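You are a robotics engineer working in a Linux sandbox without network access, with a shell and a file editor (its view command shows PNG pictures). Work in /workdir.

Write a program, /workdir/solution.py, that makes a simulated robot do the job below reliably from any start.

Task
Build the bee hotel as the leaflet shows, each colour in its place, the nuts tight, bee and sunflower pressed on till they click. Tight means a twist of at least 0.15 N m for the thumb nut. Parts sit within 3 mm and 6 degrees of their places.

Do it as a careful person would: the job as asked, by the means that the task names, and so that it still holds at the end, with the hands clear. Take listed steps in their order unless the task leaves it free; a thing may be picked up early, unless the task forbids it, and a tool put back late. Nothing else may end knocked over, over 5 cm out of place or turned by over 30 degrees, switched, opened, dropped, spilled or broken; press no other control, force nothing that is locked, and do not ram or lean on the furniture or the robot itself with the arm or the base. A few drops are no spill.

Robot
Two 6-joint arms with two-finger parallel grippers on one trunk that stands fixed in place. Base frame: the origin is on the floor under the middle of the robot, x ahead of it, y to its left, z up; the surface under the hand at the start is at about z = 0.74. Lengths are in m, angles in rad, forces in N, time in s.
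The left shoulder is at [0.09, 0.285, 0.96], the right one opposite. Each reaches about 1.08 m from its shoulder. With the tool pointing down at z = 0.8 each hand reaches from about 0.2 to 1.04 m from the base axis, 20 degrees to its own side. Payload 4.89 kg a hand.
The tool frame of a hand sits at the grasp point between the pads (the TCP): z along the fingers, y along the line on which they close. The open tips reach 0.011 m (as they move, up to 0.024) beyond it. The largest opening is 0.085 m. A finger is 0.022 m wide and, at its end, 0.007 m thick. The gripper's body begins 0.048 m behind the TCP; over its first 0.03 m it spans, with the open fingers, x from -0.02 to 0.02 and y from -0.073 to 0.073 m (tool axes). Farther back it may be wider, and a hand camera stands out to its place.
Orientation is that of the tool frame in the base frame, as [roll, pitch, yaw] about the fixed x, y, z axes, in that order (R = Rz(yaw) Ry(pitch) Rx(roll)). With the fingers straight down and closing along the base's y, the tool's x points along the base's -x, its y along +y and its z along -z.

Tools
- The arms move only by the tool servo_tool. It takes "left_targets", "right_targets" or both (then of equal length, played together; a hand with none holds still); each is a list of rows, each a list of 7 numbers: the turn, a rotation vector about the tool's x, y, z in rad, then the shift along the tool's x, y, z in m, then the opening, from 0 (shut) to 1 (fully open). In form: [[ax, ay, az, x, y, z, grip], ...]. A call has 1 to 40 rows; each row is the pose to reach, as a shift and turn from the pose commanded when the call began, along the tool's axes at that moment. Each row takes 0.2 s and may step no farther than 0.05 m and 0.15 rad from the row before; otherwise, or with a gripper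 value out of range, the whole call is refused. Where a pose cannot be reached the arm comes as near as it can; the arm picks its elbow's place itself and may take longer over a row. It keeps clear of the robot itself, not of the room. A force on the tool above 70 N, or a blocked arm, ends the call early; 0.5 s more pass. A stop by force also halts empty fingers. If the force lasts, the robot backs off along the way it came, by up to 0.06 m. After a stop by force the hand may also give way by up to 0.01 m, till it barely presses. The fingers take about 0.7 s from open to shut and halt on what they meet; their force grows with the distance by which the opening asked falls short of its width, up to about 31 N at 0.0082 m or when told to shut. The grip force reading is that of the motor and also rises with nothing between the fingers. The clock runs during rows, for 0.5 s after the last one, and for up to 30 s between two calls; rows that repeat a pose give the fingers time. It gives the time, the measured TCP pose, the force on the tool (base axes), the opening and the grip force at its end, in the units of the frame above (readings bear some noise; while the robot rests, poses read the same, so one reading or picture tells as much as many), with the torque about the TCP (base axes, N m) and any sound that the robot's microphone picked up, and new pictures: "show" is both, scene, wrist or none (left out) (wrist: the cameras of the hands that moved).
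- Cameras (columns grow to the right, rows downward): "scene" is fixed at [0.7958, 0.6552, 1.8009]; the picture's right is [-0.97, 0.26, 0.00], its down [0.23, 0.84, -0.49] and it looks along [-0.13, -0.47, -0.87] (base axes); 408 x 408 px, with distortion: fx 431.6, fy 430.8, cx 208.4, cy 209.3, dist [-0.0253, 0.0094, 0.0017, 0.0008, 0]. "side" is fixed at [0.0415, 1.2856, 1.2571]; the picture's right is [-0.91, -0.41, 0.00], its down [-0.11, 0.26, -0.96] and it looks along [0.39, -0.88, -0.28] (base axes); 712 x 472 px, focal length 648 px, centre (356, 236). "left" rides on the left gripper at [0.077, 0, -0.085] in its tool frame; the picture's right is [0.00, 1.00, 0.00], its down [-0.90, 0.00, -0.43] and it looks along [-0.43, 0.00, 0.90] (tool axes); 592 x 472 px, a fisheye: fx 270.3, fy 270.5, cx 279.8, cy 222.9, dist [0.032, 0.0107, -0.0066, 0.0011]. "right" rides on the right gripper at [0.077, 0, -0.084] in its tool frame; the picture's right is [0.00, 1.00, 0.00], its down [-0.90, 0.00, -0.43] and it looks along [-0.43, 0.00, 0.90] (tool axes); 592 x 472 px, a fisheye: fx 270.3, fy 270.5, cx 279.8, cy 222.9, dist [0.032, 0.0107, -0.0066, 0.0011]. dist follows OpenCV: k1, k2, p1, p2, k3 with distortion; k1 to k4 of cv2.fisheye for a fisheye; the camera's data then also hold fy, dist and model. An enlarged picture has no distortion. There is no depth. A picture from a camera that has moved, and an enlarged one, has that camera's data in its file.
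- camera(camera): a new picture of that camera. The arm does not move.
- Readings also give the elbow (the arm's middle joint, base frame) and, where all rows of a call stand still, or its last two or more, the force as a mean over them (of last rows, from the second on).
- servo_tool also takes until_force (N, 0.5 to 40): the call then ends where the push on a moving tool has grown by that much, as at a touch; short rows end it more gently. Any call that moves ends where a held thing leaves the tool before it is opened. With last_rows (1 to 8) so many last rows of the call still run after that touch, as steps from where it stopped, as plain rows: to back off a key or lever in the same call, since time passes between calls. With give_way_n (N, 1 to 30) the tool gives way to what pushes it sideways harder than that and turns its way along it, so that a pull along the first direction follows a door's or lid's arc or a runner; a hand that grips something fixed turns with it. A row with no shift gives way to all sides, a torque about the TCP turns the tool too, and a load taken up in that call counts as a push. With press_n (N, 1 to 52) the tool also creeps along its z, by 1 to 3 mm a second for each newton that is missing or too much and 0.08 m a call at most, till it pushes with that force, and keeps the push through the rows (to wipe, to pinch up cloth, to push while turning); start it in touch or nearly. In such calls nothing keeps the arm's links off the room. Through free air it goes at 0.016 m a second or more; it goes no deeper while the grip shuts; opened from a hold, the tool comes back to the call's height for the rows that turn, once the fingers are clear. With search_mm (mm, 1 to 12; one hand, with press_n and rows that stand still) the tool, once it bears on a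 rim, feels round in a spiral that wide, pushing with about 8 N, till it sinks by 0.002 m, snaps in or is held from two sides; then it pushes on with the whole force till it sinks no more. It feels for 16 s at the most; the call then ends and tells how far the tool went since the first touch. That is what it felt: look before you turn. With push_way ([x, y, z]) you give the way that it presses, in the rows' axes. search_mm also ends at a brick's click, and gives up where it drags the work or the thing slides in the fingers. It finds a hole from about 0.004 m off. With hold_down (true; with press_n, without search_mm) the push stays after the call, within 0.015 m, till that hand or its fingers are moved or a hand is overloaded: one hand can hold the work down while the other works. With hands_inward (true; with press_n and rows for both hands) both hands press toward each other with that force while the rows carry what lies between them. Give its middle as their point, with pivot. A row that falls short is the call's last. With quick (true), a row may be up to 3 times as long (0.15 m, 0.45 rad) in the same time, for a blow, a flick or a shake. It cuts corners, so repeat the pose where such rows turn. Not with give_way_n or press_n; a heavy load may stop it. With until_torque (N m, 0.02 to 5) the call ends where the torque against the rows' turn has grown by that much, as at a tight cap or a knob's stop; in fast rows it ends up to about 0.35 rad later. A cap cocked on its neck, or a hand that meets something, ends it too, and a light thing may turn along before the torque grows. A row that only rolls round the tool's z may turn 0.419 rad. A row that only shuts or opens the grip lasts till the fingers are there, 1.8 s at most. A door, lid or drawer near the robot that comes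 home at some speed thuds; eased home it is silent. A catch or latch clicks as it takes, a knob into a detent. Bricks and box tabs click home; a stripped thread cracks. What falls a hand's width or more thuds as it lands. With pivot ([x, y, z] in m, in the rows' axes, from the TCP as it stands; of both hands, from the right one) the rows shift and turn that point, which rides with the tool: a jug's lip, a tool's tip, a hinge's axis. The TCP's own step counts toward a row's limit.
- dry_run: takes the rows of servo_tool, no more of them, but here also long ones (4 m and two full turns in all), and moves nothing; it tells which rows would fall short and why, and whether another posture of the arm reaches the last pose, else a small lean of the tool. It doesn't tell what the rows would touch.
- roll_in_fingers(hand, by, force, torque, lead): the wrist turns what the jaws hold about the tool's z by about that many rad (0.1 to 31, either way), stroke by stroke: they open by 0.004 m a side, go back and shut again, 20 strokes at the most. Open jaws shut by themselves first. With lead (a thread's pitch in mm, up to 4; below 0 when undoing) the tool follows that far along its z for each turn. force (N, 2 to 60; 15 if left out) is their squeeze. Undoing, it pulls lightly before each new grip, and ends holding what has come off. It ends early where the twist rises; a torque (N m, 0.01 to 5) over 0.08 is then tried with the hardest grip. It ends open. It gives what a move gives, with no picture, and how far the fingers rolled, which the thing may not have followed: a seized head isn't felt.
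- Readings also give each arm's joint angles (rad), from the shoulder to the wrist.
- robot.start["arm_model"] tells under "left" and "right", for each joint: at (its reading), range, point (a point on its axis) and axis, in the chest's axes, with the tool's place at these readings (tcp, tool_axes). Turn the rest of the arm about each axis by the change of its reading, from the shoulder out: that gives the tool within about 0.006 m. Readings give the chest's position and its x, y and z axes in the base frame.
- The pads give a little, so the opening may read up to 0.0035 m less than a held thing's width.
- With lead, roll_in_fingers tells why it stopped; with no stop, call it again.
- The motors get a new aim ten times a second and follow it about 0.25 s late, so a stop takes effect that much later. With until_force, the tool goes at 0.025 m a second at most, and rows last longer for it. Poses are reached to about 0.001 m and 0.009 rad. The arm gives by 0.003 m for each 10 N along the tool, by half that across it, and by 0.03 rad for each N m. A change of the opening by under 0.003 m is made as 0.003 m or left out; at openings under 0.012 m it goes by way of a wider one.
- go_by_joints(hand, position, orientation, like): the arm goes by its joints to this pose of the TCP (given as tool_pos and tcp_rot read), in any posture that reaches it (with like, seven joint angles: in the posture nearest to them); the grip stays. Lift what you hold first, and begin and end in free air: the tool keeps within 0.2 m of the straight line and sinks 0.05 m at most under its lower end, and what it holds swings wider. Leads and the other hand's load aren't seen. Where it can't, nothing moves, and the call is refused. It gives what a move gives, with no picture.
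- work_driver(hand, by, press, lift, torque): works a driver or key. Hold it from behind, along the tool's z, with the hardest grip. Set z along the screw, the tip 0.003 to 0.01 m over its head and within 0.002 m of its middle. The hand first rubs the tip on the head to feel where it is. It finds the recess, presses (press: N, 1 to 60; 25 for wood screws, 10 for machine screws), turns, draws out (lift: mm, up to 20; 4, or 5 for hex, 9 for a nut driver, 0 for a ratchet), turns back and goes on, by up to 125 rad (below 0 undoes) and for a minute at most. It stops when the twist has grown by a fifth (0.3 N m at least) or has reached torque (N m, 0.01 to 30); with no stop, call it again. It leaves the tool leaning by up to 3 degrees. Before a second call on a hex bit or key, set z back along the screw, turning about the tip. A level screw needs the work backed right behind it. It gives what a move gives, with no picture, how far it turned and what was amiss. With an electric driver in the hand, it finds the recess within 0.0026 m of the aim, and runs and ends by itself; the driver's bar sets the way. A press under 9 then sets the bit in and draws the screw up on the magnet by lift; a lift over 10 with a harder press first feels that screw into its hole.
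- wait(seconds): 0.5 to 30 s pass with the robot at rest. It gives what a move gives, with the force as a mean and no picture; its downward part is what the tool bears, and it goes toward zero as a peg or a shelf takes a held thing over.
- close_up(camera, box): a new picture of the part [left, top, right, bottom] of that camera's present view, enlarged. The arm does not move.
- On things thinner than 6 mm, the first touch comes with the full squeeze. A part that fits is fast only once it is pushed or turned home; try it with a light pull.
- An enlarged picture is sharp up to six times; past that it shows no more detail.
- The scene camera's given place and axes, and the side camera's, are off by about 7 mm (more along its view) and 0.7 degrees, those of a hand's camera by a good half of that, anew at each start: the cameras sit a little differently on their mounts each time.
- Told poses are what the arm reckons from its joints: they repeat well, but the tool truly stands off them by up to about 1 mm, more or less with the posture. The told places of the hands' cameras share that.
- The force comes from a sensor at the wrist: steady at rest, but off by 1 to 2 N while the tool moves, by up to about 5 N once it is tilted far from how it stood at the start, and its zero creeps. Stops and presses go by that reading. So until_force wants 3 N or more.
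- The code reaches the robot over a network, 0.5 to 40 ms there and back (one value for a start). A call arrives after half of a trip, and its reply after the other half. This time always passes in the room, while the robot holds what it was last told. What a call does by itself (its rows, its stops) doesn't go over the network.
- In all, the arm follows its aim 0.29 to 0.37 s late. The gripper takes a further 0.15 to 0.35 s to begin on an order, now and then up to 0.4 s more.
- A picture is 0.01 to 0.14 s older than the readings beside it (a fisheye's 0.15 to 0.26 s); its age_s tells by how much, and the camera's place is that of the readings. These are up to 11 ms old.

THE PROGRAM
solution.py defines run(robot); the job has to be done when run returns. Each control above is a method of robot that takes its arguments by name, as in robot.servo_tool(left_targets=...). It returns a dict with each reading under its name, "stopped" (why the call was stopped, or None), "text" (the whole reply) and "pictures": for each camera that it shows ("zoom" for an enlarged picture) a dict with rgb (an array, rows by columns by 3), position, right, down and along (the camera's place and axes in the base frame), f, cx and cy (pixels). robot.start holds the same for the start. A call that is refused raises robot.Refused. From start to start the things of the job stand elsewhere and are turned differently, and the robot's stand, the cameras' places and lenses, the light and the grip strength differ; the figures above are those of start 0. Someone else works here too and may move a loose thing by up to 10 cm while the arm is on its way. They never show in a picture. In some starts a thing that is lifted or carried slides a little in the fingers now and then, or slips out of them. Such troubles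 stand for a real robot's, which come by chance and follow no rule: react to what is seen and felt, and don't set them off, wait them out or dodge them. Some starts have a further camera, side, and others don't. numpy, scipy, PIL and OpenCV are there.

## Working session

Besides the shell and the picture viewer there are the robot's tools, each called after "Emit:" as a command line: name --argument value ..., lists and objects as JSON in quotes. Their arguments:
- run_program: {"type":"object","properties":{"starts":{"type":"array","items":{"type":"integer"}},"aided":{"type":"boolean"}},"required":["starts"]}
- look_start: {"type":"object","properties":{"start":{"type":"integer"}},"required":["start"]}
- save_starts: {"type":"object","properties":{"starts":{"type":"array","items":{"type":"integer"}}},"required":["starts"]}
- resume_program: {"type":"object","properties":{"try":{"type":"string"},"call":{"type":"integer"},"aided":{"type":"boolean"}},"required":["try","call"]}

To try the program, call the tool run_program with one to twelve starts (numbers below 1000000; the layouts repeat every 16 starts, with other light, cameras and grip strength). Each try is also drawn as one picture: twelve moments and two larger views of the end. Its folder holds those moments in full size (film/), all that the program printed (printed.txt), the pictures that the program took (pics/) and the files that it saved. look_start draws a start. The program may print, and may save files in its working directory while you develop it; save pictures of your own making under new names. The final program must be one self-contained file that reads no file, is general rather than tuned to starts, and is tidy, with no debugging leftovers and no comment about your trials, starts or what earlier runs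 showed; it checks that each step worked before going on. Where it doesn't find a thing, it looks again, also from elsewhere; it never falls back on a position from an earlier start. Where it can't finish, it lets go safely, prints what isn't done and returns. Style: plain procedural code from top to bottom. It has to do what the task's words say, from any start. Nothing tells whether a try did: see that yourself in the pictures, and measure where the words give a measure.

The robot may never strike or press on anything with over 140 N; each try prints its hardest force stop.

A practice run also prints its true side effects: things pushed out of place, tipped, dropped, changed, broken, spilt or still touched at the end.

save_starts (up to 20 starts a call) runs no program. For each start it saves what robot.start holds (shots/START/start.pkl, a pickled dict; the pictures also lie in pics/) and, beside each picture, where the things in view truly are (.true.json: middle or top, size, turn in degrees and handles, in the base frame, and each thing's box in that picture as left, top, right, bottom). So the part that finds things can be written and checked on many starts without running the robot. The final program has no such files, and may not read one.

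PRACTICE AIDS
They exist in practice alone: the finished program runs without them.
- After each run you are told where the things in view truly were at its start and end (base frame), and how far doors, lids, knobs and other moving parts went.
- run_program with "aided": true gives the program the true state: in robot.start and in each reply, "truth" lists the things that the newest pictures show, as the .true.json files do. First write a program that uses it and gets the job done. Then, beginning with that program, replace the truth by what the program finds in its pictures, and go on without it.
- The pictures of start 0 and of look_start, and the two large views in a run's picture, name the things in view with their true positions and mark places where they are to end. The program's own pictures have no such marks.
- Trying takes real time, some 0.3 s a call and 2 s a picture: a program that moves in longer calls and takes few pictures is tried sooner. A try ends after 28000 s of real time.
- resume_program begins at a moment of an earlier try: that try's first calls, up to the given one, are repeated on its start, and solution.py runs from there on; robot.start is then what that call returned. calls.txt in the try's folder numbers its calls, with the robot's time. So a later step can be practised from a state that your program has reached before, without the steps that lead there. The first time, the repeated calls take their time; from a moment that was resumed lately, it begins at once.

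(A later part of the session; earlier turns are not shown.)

```bash
cd /workdir/dev/src; cat 0*.py 10_shapes.py 20_vision.py
```

```text
"""Builds the bee hotel: canes, wall slats, rim, thumb nuts, sunflower and bee.

Lengths are in mm and poses are 4 x 4 matrices in the base frame; only the calls to the
robot use metres. A thing's own frame has its origin under its middle, with z up.
"""
import contextlib

import cv2
import numpy as np
from numpy.linalg import inv, norm
from scipy.spatial import ConvexHull, cKDTree
from scipy.spatial.transform import Rotation

HANDS = ('left', 'right')
UP = np.array([0.0, 0.0, 1.0])


# ---------------------------------------------------------------- geometry

def frame(x=0.0, y=0.0, z=0.0, yaw=0.0):
    c, s = np.cos(yaw), np.sin(yaw)
    return np.array([[c, -s, 0, x], [s, c, 0, y], [0, 0, 1, z], [0, 0, 0, 1.0]])


def twist(six):
    """The pose that turns by six[:3] (a rotation vector) and shifts by six[3:]."""
    pose = np.eye(4)
    pose[:3, :3] = Rotation.from_rotvec(six[:3]).as_matrix()
    pose[:3, 3] = six[3:]
    return pose


def carried(pose, points):
    return points @ pose[:3, :3].T + pose[:3, 3]


def raised(pose, height):
    return frame(z=height) @ pose


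def yaw_of(pose):
    return np.arctan2(pose[1, 0], pose[0, 0])


def lean_of(pose):
    return np.arccos(np.clip(pose[2, 2], -1, 1))


def wrapped(angle):
    return (angle + np.pi) % (2 * np.pi) - np.pi


def polar(radius, degrees):
    return radius * np.cos(np.radians(degrees)), radius * np.sin(np.radians(degrees))


def oval(a, b=None, at=(0, 0), turn=0.0, corners=32):
    t = np.arange(corners) * 2 * np.pi / corners
    return np.c_[a * np.cos(t), (b or a) * np.sin(t)] @ frame(yaw=turn)[:2, :2].T + at


def hexagon(apothem):
    return oval(apothem / np.cos(np.pi / 6), turn=np.pi / 6, corners=6)


def oblong(x0, x1, y0, y1):
    return np.array([[x0, y0], [x1, y0], [x1, y1], [x0, y1]], float)


def at_height(outline, z):
    return np.c_[outline, np.full(len(outline), float(z))]


def along(path, gap):
    """Evenly spread points on a closed path, and the path's direction at each."""
    points, ways = [], []
    for a, b in zip(path, np.roll(path, -1, 0)):
        count = max(1 if len(path) > 6 else 6, round(norm(b - a) / gap))
        points.append(a + np.outer((np.arange(count) + 0.5) / count, b - a))
        ways.append(np.tile((b - a) / norm(b - a), (count, 1)))
    return np.vstack(points), np.vstack(ways)


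def body(outline, z0, z1, top=None):
    """A convex body: its faces, for sight lines, and points all over it, for clearances."""
    low, high = at_height(outline, z0), at_height(outline if top is None else top, z1)
    faces = np.unique(ConvexHull(np.vstack([low, high])).equations.round(5), axis=0)
    rings = [low + (high - low) * t for t in np.linspace(0, 1, int((z1 - z0) / 9) + 2)]
    rings += [high.mean(0) + (high - high.mean(0)) * t for t in (0.25, 0.5, 0.75)]
    points = np.vstack([np.vstack([ring, along(ring, 5)[0]]) for ring in rings])
    keep = np.unique((points / 3).round(), axis=0, return_index=True)[1]
    return dict(faces=faces, points=points[keep], corners=np.vstack([low, high]))


def hidden(points, eye, pose, bodies, margin):
    """Which points the bodies, grown by the margin, hide from the eye."""
    points, eye = carried(inv(pose), points), carried(inv(pose), eye)
    result = np.zeros(len(points), bool)
    for one in bodies:
        normals, offsets = one['faces'][:, :3], one['faces'][:, 3]
        rate = (eye - points) @ normals.T + 1e-9
        t = (margin - offsets - points @ normals.T) / rate
        result |= np.where(rate < 0, t, 0).max(1).clip(0) < np.where(rate > 0, t, 1).min(1)
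    return result


# ---------------------------------------------------------------- the kit
# bodies: convex pieces.  walls: upright outlines, seen as silhouettes.  lines: edges between
# two colours.  paint: (colour, weight, outline, height), with weights below 0 for "not here".

STUD_RADIUS = 61.5
STUD_ANGLES = (90, 210, 330)
SOCKETS = [(0, 0)] + [polar(29, a) for a in range(0, 360, 60)]
STUDS = [polar(STUD_RADIUS, a) for a in STUD_ANGLES]
PEGS = [polar(STUD_RADIUS, a) for a in (30, 150)]
SLAT = np.array([[-40, -5], [40, -5], [34.3, 5], [-34.3, 5]])
WINGS = [oval(7.5, 3.6, (-1, 4.8 * side), -0.48 * side, 20) for side in (1, -1)]
PETALS = np.array([polar(r, a + b) for a in range(0, 360, 36)
                   for r, b in ((18.8, 0), (16.6, 10.5), (13.9, 18), (16.6, 25.5))])
RIM_SIDES = [np.vstack([np.roll(hexagon(78), -k, 0)[:2], np.roll(hexagon(46), -k, 0)[1::-1]])
             for k in range(6)]

SHAPES = {
    'cane': dict(
        bodies=[body(oval(11.8, corners=16), 0.8, 53.6)],
        walls=[(oval(11.8), 0.8, 53.6)],
        lines=[at_height(oval(5), 55)],
        paint=[('own', 0.6, oval(8), 55), ('own', 0.2, oval(8), 38), ('own', 0.2, oval(8), 20),
               ('own', -0.3, oval(1.5), 55), ('own', -0.5, oval(16), 55)]),
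    'slat': dict(
        bodies=[body(SLAT, 0, 66)],
        walls=[(SLAT, 0, 66)],
        lines=[],
        paint=[('own', 0.7, oblong(-33, 33, -2.5, 2.5), 66), ('own', 0.3, oblong(-33, 33, -2.5, 2.5), 45),
               ('own', -0.7, oblong(-46, 46, -10, 10), 66)]),
    'rim': dict(
        bodies=[body(side, 0, 9) for side in RIM_SIDES] + [body(oval(2, at=p, corners=6), 9, 15) for p in PEGS],
        walls=[(hexagon(78), 0, 9), (hexagon(46)[::-1], 0, 9)],
        lines=[at_height(oval(3.6, at=p, corners=12), 9) for p in STUDS],
        paint=[('teal', 0.45, hexagon(74.5), 9), ('teal', 0.45, hexagon(49), 9),
               ('teal', -0.5, hexagon(83), 9), ('teal', -0.5, hexagon(41), 9)]
        + [('black', 0.03, oval(16, 3.5, polar(62, a), np.radians(a + 90)), 9) for a in (240, 300)]
        + [('black', 0.013, oval(1.5, at=p), 9) for p in STUDS]),
    'nut': dict(
        bodies=[body(oval(12.9, corners=16), 4.6, 13.4), body(oval(6, corners=8), 0, 4.6)],
        walls=[(oval(12.9), 4.6, 13.4)],
        lines=[at_height(oval(3.3), 14)],
        paint=[('yellow', 0.5, oval(6), 14), ('yellow', 0.5, oval(10), 14), ('yellow', -0.6, oval(17.5), 8),
               ('brown', -0.5, oval(5.5), 14), ('black', -0.5, oval(8), 14), ('white', -0.5, oval(6), 14)]),
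    'sunflower': dict(
        bodies=[body(oval(13.9, corners=10, turn=np.pi / 10), 0.8, 4.0), body(oval(7.5, corners=16), 4.1, 12.9)],
        walls=[(PETALS, 0.8, 4.0), (oval(7.5), 4.1, 12.9)],
        lines=[],
        paint=[('yellow', 0.4, oval(12.5), 3), ('yellow', 0.1, oval(16, corners=10), 3), ('brown', 0.5, oval(4), 14),
               ('yellow', -0.1, oval(18, corners=10, turn=np.pi / 10), 3), ('yellow', -0.5, oval(23), 3)]),
    'bee': dict(
        bodies=[body(oval(16, 8.4, corners=16), 0, 10.5)],
        walls=[(oval(16, 8.4), 0, 10.5)],
        lines=[at_height(wing, 14.9) for wing in WINGS],
        paint=[('white', 0.2, oval(4.5, 1.5, (-1, 4.8 * side), -0.48 * side), 15) for side in (1, -1)]
        + [('black', 0.2, oval(1, 3, (13, 0)), 11), ('black', 0.1, oval(0.5, 2, (-14, 0)), 10),
           ('yellow', 0.15, oval(0.5, 4, (8.7, 0)), 13), ('yellow', 0.15, oval(0.5, 4, (-10, 0)), 12),
           ('table', 0.6, oval(23, 17), 8), ('table', -0.6, oval(12, 5), 11), ('yellow', -0.4, oval(1, 3, (13, 0)), 11)]),
    'board': dict(
        bodies=[body(hexagon(82), 0, 16), body(hexagon(47), 16, 46), body(oblong(-13, 13, 85, 120), 0, 5)]
        + [body(oval(3, at=p, corners=8), 16, 90) for p in STUDS],
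        walls=[(hexagon(82), 0, 16), (hexagon(47), 16, 46)],
        lines=[at_height(oval(12.3, at=p, corners=24), 46) for p in SOCKETS] + [at_height(hexagon(70.85), 16)],
        paint=[('brown', 0.6, hexagon(77), 16), ('brown', 0.2, oblong(-8, 8, 98, 114), 5),
               ('wood', 0.2, hexagon(44), 46), ('brown', -0.6, hexagon(89), 10)]),
    'rack': dict(
        bodies=[body(oblong(-52, 52, -60, 60), 0, 18)],
        walls=[(oblong(-52, 52, -60, 60), 0.5, 18)],
        lines=[],
        paint=[('wood', 0.6, oblong(-47, 47, -55, 55), 18), ('wood', -0.6, oblong(-60, 60, -68, 68), 14)]),
    'leaflet': dict(
        bodies=[body(oblong(0, 200, -211, 211), 0, 262, oblong(148, 152, -211, 211))],
        walls=[],
        lines=[np.array([[0, -211, 2], [150, -211, 263], [150, 211, 263], [0, 211, 2.0]])],
        paint=[('white', 0.25, oblong(z * 0.577 - 1, z * 0.577 + 1, -204, 204), z) for z in (8, 60)]
        + [('white', 0.125, oval(1, 4, (z * 0.577, y)), z) for z in (8, 60) for y in (-202, 202)]
        + [('white', -0.125, oval(1, 4, (z * 0.577, y)), z) for z in (8, 60) for y in (-224, 224)]
        + [('white', -0.5, oblong(-12, -10, -204, 204), 0)]),
    'table': dict(
        bodies=[], walls=[], lines=[],
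        paint=[('table', 1.0, oblong(-380, 380, -630, 630), 0), ('table', -1.0, oblong(-420, 420, -670, 670), 0)]),
}
RACK_SLOTS = [frame(0, y, 8) for y in (-42, 0, 42)]

# The things on the table. One that rests in a rack or on the board has that as its holder,
# and its pose is then given in the holder's frame.
things = []


def new_thing(kind, colour=None, pose=None, holder=None):
    return dict(kind=kind, colour=colour, pose=np.eye(4) if pose is None else pose, holder=holder,
                done=False, moves=0)


def pose_of(thing):
    return thing['pose'] if thing['holder'] is None else pose_of(thing['holder']) @ thing['pose']


def set_pose(thing, pose):
    thing['pose'] = pose if thing['holder'] is None else inv(pose_of(thing['holder'])) @ pose


def load_of(holder):
    return [thing for thing in things if thing['holder'] is holder]


def name_of(thing):
    return ' '.join(word for word in (thing['colour'], thing['kind']) if word)


def first(kind):
    return next((thing for thing in things if thing['kind'] == kind), None)


def all_like(kind, colour):
    return [thing for thing in things if (thing['kind'], thing['colour']) == (kind, colour)]


def forget(thing):
    things[:] = others_than(thing)


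def others_than(thing):
    return [other for other in things if other is not thing]


# ---------------------------------------------------------------- pictures

# Ranges of lightness, red over green and blue over green, as logarithms against the table top.
COLOURS = {
    'table': ((-0.9, 0.6), (-0.05, 0.05), (-0.06, 0.06)),
    'green': ((-1.6, 0.6), (-1.0, -0.07), (-2.0, -0.14)),
    'teal': ((-1.2, 0.6), (-2.0, -0.17), (0.02, 1.0)),
    'beige': ((-0.75, 0.6), (0.0, 0.21), (-0.42, -0.14)),
    'wood': ((-0.8, 0.6), (0.035, 0.2), (-0.32, -0.05)),
    'brown': ((-2.0, -0.5), (0.11, 1.0), (-0.42, 0.1)),
    'yellow': ((-1.3, 0.9), (0.02, 0.6), (-3.0, -0.45)),
    'white': ((-0.7, 0.9), (-0.13, 0.04), (0.05, 0.3)),
    'black': ((-5.0, -0.75), (-0.4, 0.13), (-0.3, 0.5)),
}
SOFTNESS = (0.25, 0.05, 0.06)

camera_error = {hand: np.eye(4) for hand in HANDS}    # true camera pose in the frame of the told one
table_tint = {}                                       # the table's hue as each camera sees it
table_height = {hand: 740.0 for hand in HANDS}        # as each arm reckons it


def fingertip_reach(opening):
    """How far the fingertips stand beyond the TCP; the fingers swing on 57 mm links."""
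    return np.sqrt(57.1 ** 2 - (opening / 2 - 4.9) ** 2) - 32.5


def gripper_boxes(opening):
    """The hand as boxes (x0, x1, y0, y1, z0, z1) in the tool frame, from the two pads back to the wrist."""
    tip, y = fingertip_reach(opening), opening / 2
    finger = [(11, y, y + 7, tip - 38, tip), (8, y, y + 13, tip - 38, tip - 6), (13, y, y + 19, tip - 44, tip - 34),
              (15, y, y + 32, tip - 60, tip - 42), (20, min(y, 10), min(y + 48, 70), tip - 76, tip - 56)]
    return np.array([[-x, x, *sorted((side * y0, side * y1)), z0, z1] for x, y0, y1, z0, z1 in finger for side in (1, -1)]
                    + [[-20, 20, -72, 72, -100, -48], [-42, 42, -44, 44, -190, -96], [-60, 60, -60, 60, -310, -180],
                       [62, 99, -14, 14, -118, -81], [-56, -30, -17, 17, -122, -79]])


def camera_pose(pic):
    return pic['told'] @ camera_error[pic['hand']]


def project(pic, points, camera=None):
    q = carried(inv(camera_pose(pic) if camera is None else camera), points)
    off_axis = np.hypot(q[:, 0], q[:, 1]) + 1e-9
    angle = np.arctan2(off_axis, q[:, 2])
    return q[:, :2] * (lens_radius(pic, angle) / off_axis)[:, None] * pic['focal'] + pic['centre']


def lens_radius(pic, angle):
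    if pic['fisheye'] is None:
        return np.tan(np.minimum(angle, 1.5))
    return angle * np.polyval([*pic['fisheye'][::-1], 1], np.minimum(angle, 1.5) ** 2)


def sight_lines(pic, pixels):
    """Unit vectors, in the base frame, along which these pixels look."""
    flat = (pixels - pic['centre']) / pic['focal']
    radius = norm(flat, axis=1) + 1e-9
    angles = np.linspace(0, 1.45, 400)
    angle = np.interp(radius, lens_radius(pic, angles), angles)
    return np.c_[flat * (np.sin(angle) / radius)[:, None], np.cos(angle)] @ camera_pose(pic)[:3, :3].T


def sample(image, pixels):
    return cv2.remap(image, pixels.astype(np.float32), None, cv2.INTER_LINEAR)


def prepare(raw, hand, tool, opening, load=()):
    """A hand camera's picture with its geometry, the part that the gripper leaves clear, and its tints."""
    u, _, vt = np.linalg.svd(np.c_[raw['right'], raw['down'], raw['along']])
    told = frame(*np.array(raw['position']) * 1000)
    told[:3, :3] = u @ vt
    pic = dict(hand=hand, told=told, tool=tool, centre=np.array([raw['cx'], raw['cy']]),
               focal=np.array([raw['f'], raw.get('fy', raw['f'])]),
               fisheye=raw['dist'] if raw.get('model') == 'fisheye' else None,
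               rgb=cv2.GaussianBlur(raw['rgb'].astype(np.float32), (0, 0), 0.8))
    height, width = raw['rgb'].shape[:2]
    grid = np.stack(np.meshgrid(np.arange(2, width, 4), np.arange(2, height, 4)), -1)
    rays = sight_lines(pic, grid.reshape(-1, 2))
    eye = camera_pose(pic)[:3, 3]
    boxes = [dict(faces=np.c_[np.vstack([np.eye(3), -np.eye(3)]), np.r_[-box[1::2], box[::2]]])
             for box in gripper_boxes(opening)[:11]]
    clear = ~hidden(eye + 400 * rays, eye, tool, boxes, 1.0)
    for thing in load:
        clear &= ~hidden(eye + 400 * rays, eye, pose_of(thing), SHAPES[thing['kind']]['bodies'], 5.0)
    if pic['fisheye'] is not None:
        clear &= rays @ told[:3, 2] > np.cos(1.03)
    small = cv2.erode(clear.reshape(grid.shape[:2]).astype(np.float32), np.ones((3, 3)))
    pic['clear'] = cv2.resize(small, (width, height))
    logs = np.log(pic['rgb'] + 8)
    tints = np.dstack([logs[..., 1], logs[..., 0] - logs[..., 1], logs[..., 2] - logs[..., 1]])
    seen = tints[2::4, 2::4].reshape(-1, 3)[clear]
    if hand not in table_tint:
        table_tint[hand] = np.median(tints[2::4, 2::4].reshape(-1, 3)[clear & (rays[:, 2] < -0.85)], axis=0)[1:]
    hue = table_tint[hand]
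    for _ in range(3):
        bare = (norm(seen[:, 1:] - hue, axis=1) < 0.045) & (seen[:, 0] > np.percentile(seen[:, 0], 90) - 0.7)
        if bare.sum() > 200:
            hue = np.median(seen[bare, 1:], axis=0)
    lightness = np.percentile(seen[bare, 0], 60) if bare.sum() > 200 else np.percentile(seen[:, 0], 85)
    pic['tints'] = cv2.split((tints - np.r_[lightness, hue]).astype(np.float32))
    return pic


def share_of(pic, colour):
    """For each pixel, from 0 to 1, how far it has this colour."""
    share = 1.0
    for tint, (low, high), soft in zip(pic['tints'], COLOURS[colour], SOFTNESS):
        share = share * np.clip(np.minimum(tint - low, high - tint) / soft + 0.5, 0, 1)
    return share


# ---------------------------------------------------------------- finding things by their colours

def paint_of(thing):
    """The colours of a thing, and of what rests in it, as (colour, weight, points in its frame)."""
    marks = []
    for one in [thing] + load_of(thing):
        place = np.eye(4) if one is thing else one['pose']
        for colour, weight, outline, z in SHAPES[one['kind']]['paint']:
            points = at_height(outline, z)
            points = along(points, 2)[0] if len(outline) < 10 else points
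            marks.append((one['colour'] if colour == 'own' else colour, weight, carried(place, points)))
    total = sum(weight for _, weight, _ in marks if weight > 0)
    return [(colour, weight / total, points) for colour, weight, points in marks]


def plan_view(pics, colour, z, xs, ys):
    """A map of a colour on the level z above the table, merged from all the pictures."""
    knots = [np.linspace(axis[0], axis[-1], len(axis) // 5 + 2) for axis in (xs, ys)]
    among_knots = np.dstack(np.meshgrid(np.linspace(0, len(knots[1]) - 1, len(ys)), np.linspace(0, len(knots[0]) - 1, len(xs))))
    total, weights = 0.0, 1e-3
    for pic in pics:
        points = np.stack(np.meshgrid(*knots, [table_height[pic['hand']] + z], indexing='ij'), -1).reshape(-1, 3)
        steepness = (pic['told'][2, 3] - points[:, 2]) / norm(points - pic['told'][:3, 3], axis=1)
        at_knots = np.c_[project(pic, points), steepness ** 4].reshape(len(knots[0]), -1, 3)
        at_cells = sample(at_knots.astype(np.float32), among_knots)
        weight = sample(pic['clear'], at_cells[..., :2]) * at_cells[..., 2]
        total, weights = total + weight * sample(share_of(pic, colour), at_cells[..., :2]), weights + weight
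    return total / weights


def match(pics, thing, area, cell, yaws, base=0.0, avoid=()):
    """The upright pose, with its middle within the area, at which the thing's colours fit best."""
    marks = paint_of(thing)
    half = int(max(norm(points[:, :2], axis=1).max() for _, _, points in marks) / cell) + 1
    xs = np.arange(area[0] - half * cell, area[1] + (half + 1) * cell, cell)
    ys = np.arange(area[2] - half * cell, area[3] + (half + 1) * cell, cell)
    layers = {}
    for colour, weight, points in marks:
        layers.setdefault((colour, round(points[:, 2].mean() + base)), []).append((weight, points))
    maps = {key: plan_view(pics, *key, xs, ys) for key in layers}
    xs, ys = xs[half:-half], ys[half:-half]
    taken = np.zeros((len(xs), len(ys)), np.uint8)
    for other in avoid:
        for one in SHAPES[other['kind']]['bodies']:
            corners = (carried(pose_of(other), one['corners'])[:, :2] - [xs[0], ys[0]]) / cell
            cv2.fillConvexPoly(taken, cv2.convexHull(corners[:, ::-1].round().astype(np.int32)), 1)
    taken = cv2.dilate(taken, np.ones((3, 3), np.uint8), iterations=max(1, int(7 / cell)))
    best = -np.inf, None
    for yaw in yaws:
        score = -9.0 * taken
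        for key, parts in layers.items():
            kernel = np.zeros((2 * half + 1, 2 * half + 1), np.float32)
            for weight, points in parts:
                cells = (carried(frame(yaw=yaw), points)[:, :2] / cell).round().astype(int) + half
                np.add.at(kernel, (cells[:, 0], cells[:, 1]), weight / len(points))
            score = score + cv2.matchTemplate(maps[key], kernel, cv2.TM_CCORR)
        i, j = np.unravel_index(score.argmax(), score.shape)
        if score[i, j] > best[0]:
            best = float(score[i, j]), frame(xs[i], ys[j], table_height[pics[0]['hand']] + base, yaw)
    return best


def around(pose, radius):
    return pose[0, 3] - radius, pose[0, 3] + radius, pose[1, 3] - radius, pose[1, 3] + radius


# ---------------------------------------------------------------- measuring things by their edges

def edges_facing(shape, eye):
    """Points on those edges of a shape that are turned toward the eye, and their directions."""
    found = [along(line, 3) for line in shape['lines']]
    for outline, z0, z1 in shape['walls']:
        sides = np.roll(outline, -1, 0) - outline
        facing = (sides[:, ::-1] * [1, -1] * (eye[:2] - outline)).sum(1) > 0
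        for z, sign in ((z0, 1), (z1, -1)):
            points, ways = along(at_height(outline, z), 3)
            shown = sign * (ways[:, 1::-1] * [1, -1] * (eye - points)[:, :2]).sum(1) * (eye[2] - z) > 0
            found.append((points[shown], ways[shown]))
        for corner in outline[facing != np.roll(facing, 1)]:
            zs = np.arange(z0 + 1.5, z1 - 1, 2.5)
            if norm(eye[:2] - corner) > 0.15 * abs(eye[2]):
                found.append((np.c_[np.tile(corner, (len(zs), 1)), zs], np.tile(UP, (len(zs), 1))))
    return (np.vstack(part) for part in zip(*found))


def edges_in_view(pic, thing, pose):
    """The edges of a thing, and of the parts fitted to it, that the picture should show, in the thing's frame."""
    eye = camera_pose(pic)[:3, 3]
    places = [pose if one is thing else pose @ one['pose'] if one['holder'] is thing else pose_of(one) for one in things]
    nearby = [(one, place) for one, place in zip(things, places) if norm(place[:2, 3] - pose[:2, 3]) < 260]
    found = []
    for one, place in nearby:
        if one is thing or one['holder'] is thing and one['done']:
            points, ways = edges_facing(SHAPES[one['kind']], carried(inv(place), eye))
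            points, ways = carried(place, points), ways @ place[:3, :3].T
            keep = sample(pic['clear'], project(pic, points)[None])[0] > 0.99
            for other, other_place in nearby:
                margin = -0.3 if other is one else 0.3 if other is one['holder'] else 1.2
                keep[keep] = ~hidden(points[keep], eye, other_place, SHAPES[other['kind']]['bodies'], margin)
            found.append((carried(inv(pose), points[keep]), ways[keep] @ pose[:3, :3]))
    return (np.vstack(part) for part in zip(*found))


def edge_pixels(pic, pose, points, ways):
    """Where edge points appear, the direction across the edge at each, and the pixels to a mm."""
    pixels = project(pic, carried(pose, points))
    run = project(pic, carried(pose, points + 0.1 * ways)) - pixels
    across = run[:, ::-1] * [1, -1] / (norm(run, axis=1, keepdims=True) + 1e-12)
    return pixels, across, pic['focal'][0] / norm(carried(pose, points).mean(0) - pic['told'][:3, 3])


def edge_gaps(pic):
    """For eight directions, each pixel's distance from the nearest edge that faces that way."""
    if 'gaps' not in pic:
        smooth = cv2.GaussianBlur(pic['rgb'], (0, 0), 1.0)
        dx, dy = (cv2.Sobel(smooth, cv2.CV_32F, *way, scale=4) for way in ((1, 0), (0, 1)))
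        channel = np.hypot(dx, dy).argmax(2)[..., None]
        dx, dy = (np.take_along_axis(slope, channel, 2)[..., 0] for slope in (dx, dy))
        level = max(20.0, 2.5 * float(np.percentile(np.hypot(dx, dy), 35)))
        edges = cv2.Canny(dx.astype(np.int16), dy.astype(np.int16), level, 1.6 * level, L2gradient=True) > 0
        facing = np.arctan2(dy, dx)
        pic['gaps'] = np.array([cv2.distanceTransform(np.uint8(~edges | (abs(np.sin(facing - a)) > 0.33)), cv2.DIST_L2, 3)
                                for a in np.arange(8) * np.pi / 8])
    return pic['gaps']


def search(pic, thing, guess, spans, axes=None):
    """Tries all twists within the spans, and gives the pose whose edges lie best on the picture's."""
    axes = guess if axes is None else axes
    points, ways = edges_in_view(pic, thing, guess)
    if len(points) < 8:
        return guess
    points, ways = points[::len(points) // 120 + 1], ways[::len(points) // 120 + 1]
    _, across, scale = edge_pixels(pic, guess, points, ways)
    facing = np.round(np.arctan2(across[:, 1], across[:, 0]) * 8 / np.pi).astype(int) % 8
    local, gaps = carried(inv(axes) @ guess, points), edge_gaps(pic)
    steps = [0.8 / norm(local, axis=1).max()] * 3 + [0.7] * 3
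    values = [np.arange(-(span // step), span // step + 1) * step for span, step in zip(spans, steps)]
    turns, shifts = (np.stack(np.meshgrid(*part), -1).reshape(-1, 3) for part in (values[:3], values[3:]))
    best = -np.inf, None
    for turn in turns:
        moved = (carried(twist([*turn, 0, 0, 0]), local) + shifts[:, None]).reshape(-1, 3)
        pixels = project(pic, carried(axes, moved)).round().clip(0, np.array(gaps.shape[:0:-1]) - 1).astype(int)
        gap = gaps[np.tile(facing, len(shifts)), pixels[:, 1], pixels[:, 0]].clip(0, 99).reshape(len(shifts), -1)
        changes = np.c_[np.tile(turn, (len(shifts), 1)), shifts]
        score = np.exp(-0.5 * (gap / max(1.2, 0.45 * scale)) ** 2).mean(1) - 0.03 * norm(changes / np.maximum(spans, 1e-6), axis=1)
        if score.max() > best[0]:
            best = score.max(), changes[score.argmax()]
    return axes @ twist(best[1]) @ inv(axes) @ guess


def observe(pic, thing, pose, window):
    """Looks across each expected edge, window mm to both sides, for the sharpest change of colour."""
    points, ways = edges_in_view(pic, thing, pose)
    if len(points) == 0:
        return dict(pic=pic, points=points, pixels=np.zeros((0, 2)), across=np.zeros((0, 2)), expected=0, scale=1.0)
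    pixels, across, scale = edge_pixels(pic, pose, points, ways)
    run = across[:, ::-1] * [-1, 1]
    width = max(2.0, window * scale)
    steps = np.arange(-width - 1, width + 1.01, 0.5)
    lines = pixels[:, None] + across[:, None] * steps[:, None]
    profile = sum(sample(pic['rgb'], lines + run[:, None] * shift) for shift in (-1.5, 0, 1.5)) / 3
    change = norm(profile[:, 2:] - profile[:, :-2], axis=2)
    before, here, after = change[:, :-2], change[:, 1:-1], change[:, 2:]
    peaks = here * (here >= before) * (here >= after)
    k = np.arange(len(points)), np.argmax(np.sqrt(peaks) * np.exp(-0.5 * (steps[2:-2] / width) ** 2), axis=1)
    offset = steps[2:-2][k[1]] + 0.25 * (before - after)[k] / np.minimum((before - 2 * here + after)[k], -1e-6)
    good = peaks[k] > max(2.0, 2.2 * np.percentile(change, 20))
    return dict(pic=pic, points=points[good], pixels=(pixels + across * offset[:, None])[good],
                across=across[good], expected=len(points), scale=scale)


def misses(seen, pose, camera=None):
    """How far, in mm, the observed edges lie from where this pose puts them."""
    pixels = project(seen['pic'], carried(pose, seen['points']), camera)
    return ((pixels - seen['pixels']) * seen['across']).sum(1) / seen['scale']


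def solve(residuals, start, slack, noise):
    """Robust least squares for a correction whose parts are each expected within their slack of 0."""
    slack = np.array(slack, float)
    free = slack > 0

    def spread(x):
        full = np.zeros(len(slack))
        full[free] = x * slack[free]
        return full

    x = start[free] / slack[free]
    for _ in range(3):
        r = residuals(spread(x)) / noise
        slope = np.array([residuals(spread(x + 1e-3 * unit)) / noise - r for unit in np.eye(len(x))]).T / 1e-3
        step = np.zeros(len(x))
        for _ in range(6):
            weighted = slope.T * 0.5 / (1 + (r + slope @ step) ** 2)
            step = -np.linalg.solve(weighted @ slope + np.eye(len(x)), weighted @ r + x)
        x = x + step
    return spread(x)


def measure(pic, thing, guess, slack, windows=(1.2, 0.8, 0.5), axes=None):
    """Fits a thing's edges. The correction is a twist in the given axes, or in the thing's own.

    Returns the pose, and the share and the number of the expected edge points that were found there."""
    axes = guess if axes is None else axes
    six = np.zeros(6)

    def posed(change):
        return axes @ twist(change) @ inv(axes) @ guess

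    for window in windows:
        seen = observe(pic, thing, posed(six), window)
        if len(seen['points']) < 8:
            return guess, 0.0, 0
        six = solve(lambda change: misses(seen, posed(change)), six, slack, max(0.2, window / 3))
    hits = int((abs(misses(seen, posed(six))) < 0.7 * max(windows[-1], 1 / seen['scale'])).sum())
    return posed(six), hits / seen['expected'], hits

cat: '0*.py': No such file or directory
```

```bash
cd /workdir/dev/src; cat 30_arms.py 40_plan.py 45_leaflet.py
```

```text
# ---------------------------------------------------------------- the arms

FULL_OPENING = 85.0
LONGEST_STRETCH = 806.0      # from the shoulder to the end of the forearm
WIDEST_ROLL = 2.9
CARRY_HEIGHT = 108.0         # of whatever hangs lowest, above the table
CAMERA_PLACE = np.array([77.0, 0.0, -85.0])

link = dict(robot=None, surveys=0, heard='')
hands = {hand: dict(new_thing('hand'), asked=FULL_OPENING) for hand in HANDS}


class Trouble(Exception):
    """A step did not work; the message says how."""


class Missing(Trouble):
    """A thing is not where it was last seen."""


def take_readings(reply):
    for hand, state in hands.items():
        if hand + '_tool_pos' in reply:
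            state['pose'] = frame(*np.array(reply[hand + '_tool_pos']) * 1000)
            state['pose'][:3, :3] = Rotation.from_euler('xyz', reply[hand + '_tcp_rot']).as_matrix()
            state['opening'] = reply[hand + '_grip_width'] * 1000
            state['force'] = np.array(reply[hand + '_ft_force'])


def call(control, **arguments):
    try:
        reply = getattr(link['robot'], control)(**arguments)
    except link['robot'].Refused as refusal:
        raise Trouble(f'{control} was refused: {refusal}')
    take_readings(reply)
    link['heard'] += ' '.join(line for line in reply['text'].splitlines() if line.startswith('heard'))
    return reply


def tool_of(hand):
    return hands[hand]['pose']


def other_hand(hand):
    return HANDS[1 - HANDS.index(hand)]


def pointing_down(yaw=0.0, tilt=0.0):
    """The tool's axes with the fingers down, then tilted about the line on which they close."""
    return frame(yaw=yaw) @ twist([0, np.pi - tilt, 0, 0, 0, 0])


def posture(hand, tool):
    """The arm's pan and stretch, the wrist's roll, and the middles of the two wrist housings."""
    side = 1 if hand == 'left' else -1
    shoulder = hands[hand]['shoulder']
    wrist = tool[:3, 3] - 242 * tool[:3, 2] - shoulder
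    pan = np.arctan2(wrist[1], wrist[0]) + side * np.arcsin(min(1.0, 134 / norm(wrist[:2])))
    across = np.array([-np.sin(pan), np.cos(pan), 0])
    ahead = np.cross(tool[:3, 2], across)
    ahead /= norm(ahead)
    housings = np.array([wrist - 100 * ahead, wrist - 100 * ahead + side * 134 * across])
    roll = np.arctan2(-tool[:3, 1] @ ahead, tool[:3, 1] @ np.cross(ahead, tool[:3, 2]))
    return pan, norm(housings[1]), roll, housings + shoulder


def reaches(hand, tool, spare=0.0):
    pan, stretch, roll, _ = posture(hand, tool)
    return 190 < stretch < LONGEST_STRETCH - spare and abs(roll) < WIDEST_ROLL - spare / 40 and abs(pan) < 1.25


def between(hand, start, goal, step):
    """Poses on a straight way, turning the way round that keeps the wrist within its range."""
    ends = []
    for pose in (start, goal):
        axis = np.cross(-UP, pose[:3, 2])
        lean = axis / (norm(axis) + 1e-12) * np.arccos(np.clip(-pose[2, 2], -1, 1))
        yaw = yaw_of(twist([*-lean, 0, 0, 0]) @ pose @ inv(pointing_down()))
        pan, _, roll, _ = posture(hand, pose)
        ends.append(np.r_[lean, pose[:3, 3], pan + roll + wrapped(yaw - pan - roll)])
    change = ends[1] - ends[0]
    count = int(max(norm(change[3:6]) / step, (norm(change[:3]) + abs(change[6])) / 0.13)) + 1
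    return [twist(e[:6]) @ pointing_down(e[6]) for e in np.linspace(ends[0], ends[1], count + 1)[1:]]


def play(hand, poses, **options):
    """Runs the tool through these poses, a row for each, in as many calls as that takes."""
    while True:
        rows = []
        for pose in poses[:40]:
            change = inv(tool_of(hand)) @ pose
            turn = Rotation.from_matrix(change[:3, :3]).as_rotvec()
            if norm(turn) > 2.7:
                break
            rows.append([*map(float, turn), *map(float, change[:3, 3] / 1000), hands[hand]['asked'] / FULL_OPENING])
        reply = call('servo_tool', **{hand + '_targets': rows}, **options)
        poses = poses[len(rows):]
        if reply['stopped'] or not poses:
            return reply


def move(hand, goal, step=40.0, **options):
    return play(hand, between(hand, tool_of(hand), goal, step) + [goal] * 2, **options)


def set_opening(hand, opening):
    hands[hand]['asked'] = float(np.clip(opening, 0, FULL_OPENING))
    return play(hand, [tool_of(hand)] * 2)


# ---------------------------------------------------------------- keeping clear

def points_of(some_things):
    return np.vstack([np.zeros((0, 3))] + [carried(pose_of(thing), one['points'])
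                                           for thing in some_things for one in SHAPES[thing['kind']]['bodies']])


def resting_things():
    return [thing for thing in things if all(thing['holder'] is not state for state in hands.values())]


def boxes_with_load(hand):
    """The hand's boxes, and one around what it holds."""
    boxes = gripper_boxes(max(hands[hand]['opening'], hands[hand]['asked']))
    for thing in load_of(hands[hand]):
        corners = carried(thing['pose'], np.vstack([one['corners'] for one in SHAPES[thing['kind']]['bodies']]))
        boxes = np.vstack([boxes, np.c_[corners.min(0), corners.max(0)].ravel()])
    return boxes


def corners_of(tool, boxes):
    return carried(tool, np.vstack([boxes[:, [i, j, k]] for i in (0, 1) for j in (2, 3) for k in (4, 5)]))


def clearance(hand, tool, boxes, points):
    """The least gap, up to 40 mm, from the hand and wrist to these points, the table top and the walls."""
    local = carried(inv(tool), points)
    local = local[(norm(local[:, :2], axis=1) < 170) & (local[:, 2] < boxes[:, 5].max() + 40)]
    gaps = [norm(np.maximum(boxes[:, None, ::2] - local, local - boxes[:, None, 1::2]).clip(0), axis=2).min(initial=40)]
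    gaps.append(corners_of(tool, boxes[6:15])[:, 2].min() - table_height[hand])
    housings = posture(hand, tool)[3]
    tall = points[points[:, 2] > housings[:, 2].min() - 110]
    gaps.append(norm(tall - housings[:, None], axis=2).min(initial=200) - 68)
    if first('table'):
        walls = first('table')['pose'][:2, 3] * [1, -1] + [400, 650]
        gaps.append((walls - corners_of(tool, boxes)[:, :2] * [1, -1]).min())
        gaps.append((walls - housings[:, :2] * [1, -1]).min() - 68)
    return min(gaps)


def at_carry_height(hand, tool, boxes, height=CARRY_HEIGHT):
    return raised(tool, max(0.0, table_height[hand] + height - corners_of(tool, boxes)[:, 2].min()))


def way_to(hand, goal):
    """Poses that lead up, over the things on the table, and down to the goal."""
    start, boxes, points = tool_of(hand), boxes_with_load(hand), points_of(resting_things())
    best = -np.inf, None
    for height, pull in ((0, 0), (0, 60), (0, 140), (50, 0), (50, 140), (170, 0), (170, 220)):
        ends = [at_carry_height(hand, pose, boxes) for pose in (start, goal)]
        vias = [at_carry_height(hand, pose, boxes, CARRY_HEIGHT + height) for pose in ends]
        for via in vias:
            inward = hands[hand]['shoulder'][:2] - via[:2, 3]
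            via[:2, 3] += inward / norm(inward) * min(pull, max(0.0, norm(inward) - 480))
        stops = [ends[0], *vias, ends[1]] if height or pull else ends
        across = [pose for a, b in zip(stops, stops[1:]) for pose in between(hand, a, b, 40)]
        if all(reaches(hand, pose, -5) for pose in across):
            gap = min(clearance(hand, pose, boxes, points) for pose in across)
            if gap > best[0]:
                best = gap, between(hand, start, ends[0], 30) + [ends[0]] + across + between(hand, ends[1], goal, 30)
            if gap > 14:
                break
    if best[0] < 3:
        raise Trouble(f'the {hand} hand has no clear way')
    return best[1]


def travel(hand, goal, opening=None):
    """Takes a hand to a pose in free air, after the other one has made room."""
    if norm(tool_of(other_hand(hand))[:3, 3] - rest_pose(other_hand(hand))[:3, 3]) > 30:
        park(other_hand(hand))
    if opening is not None:
        hands[hand]['asked'] = opening
    near = raised(goal, 10)
    reply = play(hand, way_to(hand, near) + between(hand, near, goal, 5.5) + [goal] * 2)
    if reply['stopped'] or norm(tool_of(hand)[:3, 3] - goal[:3, 3]) > 8:
        raise Trouble(f'the {hand} hand was held up on its way: {reply["stopped"]}')


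def rest_pose(hand):
    return frame(440, 450 if hand == 'left' else -450, 1050) @ pointing_down()


def park(hand):
    play(hand, way_to(hand, rest_pose(hand)))


# ---------------------------------------------------------------- planning a grasp

# width: between the pads.  top, tips: heights of the part and of the fingertips on it.  spare: extra opening.
# seats: frames on the part whose y the fingers close along.  turns: that leave the part looking the same.
ALL_ROUND = np.radians(range(0, 360, 15))
ANY_SIDE = [frame(yaw=a) for a in ALL_ROUND]
BOTH_WAYS = [frame(), frame(yaw=np.pi)]
GRIPS = {
    'cane': dict(width=23.6, top=55.0, tips=39.0, spare=14, seats=ANY_SIDE, turns=ALL_ROUND),
    'slat': dict(width=10.0, top=66.0, tips=46.0, spare=11, seats=BOTH_WAYS, turns=[0]),
    'rim': dict(width=32.0, top=9.0, tips=1.8, spare=14, turns=[0],
                seats=[frame(*polar(62, a), 0, np.radians(a + b)) for a in range(0, 360, 60) for b in (90, -90)]),
    'nut': dict(width=25.8, top=14.0, tips=4.5, spare=12, seats=ANY_SIDE, turns=ALL_ROUND),
    'sunflower': dict(width=15.0, top=15.5, tips=5.5, spare=12, seats=ANY_SIDE, turns=np.radians(range(0, 360, 36))),
    'bee': dict(width=18.0, top=15.0, tips=2.0, spare=12, seats=BOTH_WAYS, turns=[0]),
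    'board': dict(width=6.0, top=90.0, tips=62.0, spare=20, turns=[0],
                  seats=[frame(*stud) @ side for stud in STUDS for side in ANY_SIDE[::2]]),
}
TILTS = (0.0, 0.15, -0.15, 0.3, -0.3, 0.45, -0.45, 0.6, -0.6, 0.75, -0.75)
HOVER = 55.0                 # the fingertips' height over a part while the camera looks at it
LETTING_GO = 7.0             # how much wider than the part the fingers open to leave it


def grasp_at(kind, seat, tilt):
    """The tool's pose in the part's frame, with the lowest corner of a pad at the height meant for the tips."""
    grip = GRIPS[kind]
    pivot = grip['tips'] + 6 * np.cos(tilt) + 11 * abs(np.sin(tilt))
    return seat @ frame(z=pivot) @ pointing_down(0, tilt) @ frame(z=6 - fingertip_reach(grip['width']))


def depth_of(thing):
    """How far down a part's sides the fingers reach."""
    return GRIPS[thing['kind']]['top'] - GRIPS[thing['kind']]['tips']


def release_height(thing):
    """Green canes go between others, so the fingers stay above those and let them slide the last bit."""
    return 56.8 - GRIPS['cane']['tips'] if thing['colour'] == 'green' else 0.0


def cost_at(hand, tool, opening, points, rise):
    """How awkward a pose, and the way up from it, is: infinite where it is out of reach or too tight."""
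    if not (reaches(hand, tool, 3) and reaches(hand, raised(tool, rise), 3)):
        return np.inf
    gap = clearance(hand, tool, gripper_boxes(opening), points)
    _, stretch, roll, _ = posture(hand, tool)
    if gap < 1.0:
        return np.inf
    return 10 / gap + (roll / 3) ** 4 + (stretch / LONGEST_STRETCH) ** 30


def share_unseen(thing, tool):
    """The share of a part's top that other things hide from the camera just before the grasp."""
    points = points_of([thing])
    points = points[points[:, 2] > points[:, 2].max() - 8][::4]
    eye = carried(raised(tool, depth_of(thing) + 6), CAMERA_PLACE)
    unseen = np.zeros(len(points), bool)
    for other in resting_things():
        if other is not thing and norm(pose_of(other)[:2, 3] - eye[:2]) < 260:
            unseen |= hidden(points, eye, pose_of(other), SHAPES[other['kind']]['bodies'], 1.0)
    return unseen.mean()


def cheapest_plan(thing, targets, tilts):
    """The best hand and grasp to bring a part to one of the target poses, and the turn that it gets there."""
    kind, grip, start = thing['kind'], GRIPS[thing['kind']], pose_of(thing)
    points = points_of([other for other in resting_things() if other is not thing])
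    middle = first('board')['pose'][:3, 3]
    best = dict(cost=np.inf)
    for tilt in tilts:
        for hand in HANDS:
            known = {}
            for seat in grip['seats']:
                grasp = grasp_at(kind, seat, tilt)
                taking = 8 * abs(tilt)
                if taking < best['cost']:
                    taking += cost_at(hand, start @ grasp, grip['width'] + grip['spare'], points, CARRY_HEIGHT)
                if taking < best['cost']:
                    taking += 8 * share_unseen(thing, start @ grasp)
                for target in targets if taking < best['cost'] else ():
                    for turn in grip['turns']:
                        tool = target @ frame(yaw=turn) @ grasp
                        key = tuple(tool.round(3).ravel() + 0.0)
                        if key not in known:
                            offset = tool[:2, 3] - middle[:2]
                            known[key] = 0.3 * (1 - offset @ tool[:2, 0] / max(30, norm(offset))) + cost_at(
                                hand, raised(tool, release_height(thing)), grip['width'] + LETTING_GO, points,
                                table_height[hand] + CARRY_HEIGHT - target[2, 3])
                        if taking + known[key] < best['cost']:
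                            best = dict(cost=taking + known[key], hand=hand, thing=thing, seat=seat,
                                        grasp=grasp, turn=turn)
                            best['tilt'] = tilt  # dev
    return best


def free_spots(thing):
    """Poses on the table, within easy reach of both hands if possible, with room all round."""
    points = points_of([other for other in resting_things() if other is not thing])[::3, :2]
    table = first('table')['pose']
    size = norm(points_of([new_thing(thing['kind'])])[:, :2], axis=1).max()
    spots = []
    for x in np.arange(-400 + size + 50, 200, 25) + table[0, 3]:
        for y in np.arange(-400, 401, 25):
            room = norm(points - [x, y], axis=1).min() - size
            farthest = max(norm(state['shoulder'][:2] - [x, y]) for state in hands.values())
            if room > 25 and x > 380:
                spots.append((min(room, 80) - max(0.0, farthest - 820), x, y))
    return [frame(x, y, table[2, 3], yaw_of(pose_of(thing))) for _, x, y in sorted(spots, reverse=True)[:3]]


def plan_for(parts, place):
    """Chooses one of the like parts, and a plan that fits it or else first sets it down within better reach."""
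    tilts = TILTS[:1] if parts[0]['kind'] == 'nut' else TILTS[:7]
    plans = []
    for thing in sorted(parts, key=lambda part: pose_of(part)[0, 3]):
        plans.append(dict(cheapest_plan(thing, [first('board')['pose'] @ place], tilts), direct=True))
        if plans[-1]['cost'] < 6:
            return plans[-1]
    for thing in parts if min(plan['cost'] for plan in plans) > 12 else ():
        relay = cheapest_plan(thing, free_spots(thing), TILTS)
        plans.append(dict(relay, cost=relay['cost'] + 8 + 100 * thing['moves'], direct=False))
    best = min(plans, key=lambda plan: plan['cost'])
    if best['cost'] > 300:
        raise Trouble(f'no hand can bring a {name_of(parts[0])} to its place')
    return best


# ---------------------------------------------------------------- what the leaflet shows

CANE_FLOOR, GROOVE_FLOOR = 16.0, 6.0
RIM_SEAT = GROOVE_FLOOR + 66
RIM_TOP = RIM_SEAT + 9

# In the leaflet's order: the kind and colour of each part, and its place in the board's frame.
STEPS = (
    [('cane', 'brown', frame(0, 0, CANE_FLOOR))]
    + [('cane', colour, frame(*polar(29, first_angle + a), CANE_FLOOR))
       for colour, first_angle in (('beige', 0), ('green', 60)) for a in (0, 120, 240)]
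    + [('slat', colour, frame(*polar(65.5, first_angle + a), GROOVE_FLOOR, np.radians(first_angle + a + 90)))
       for colour, first_angle in (('yellow', 0), ('white', 60)) for a in (0, 120, 240)]
    + [('rim', None, frame(0, 0, RIM_SEAT))]
    + [('nut', None, frame(*stud, RIM_TOP)) for stud in STUDS]
    + [('sunflower', None, frame(*PEGS[1], RIM_TOP)), ('bee', None, frame(*PEGS[0], RIM_TOP))])
```

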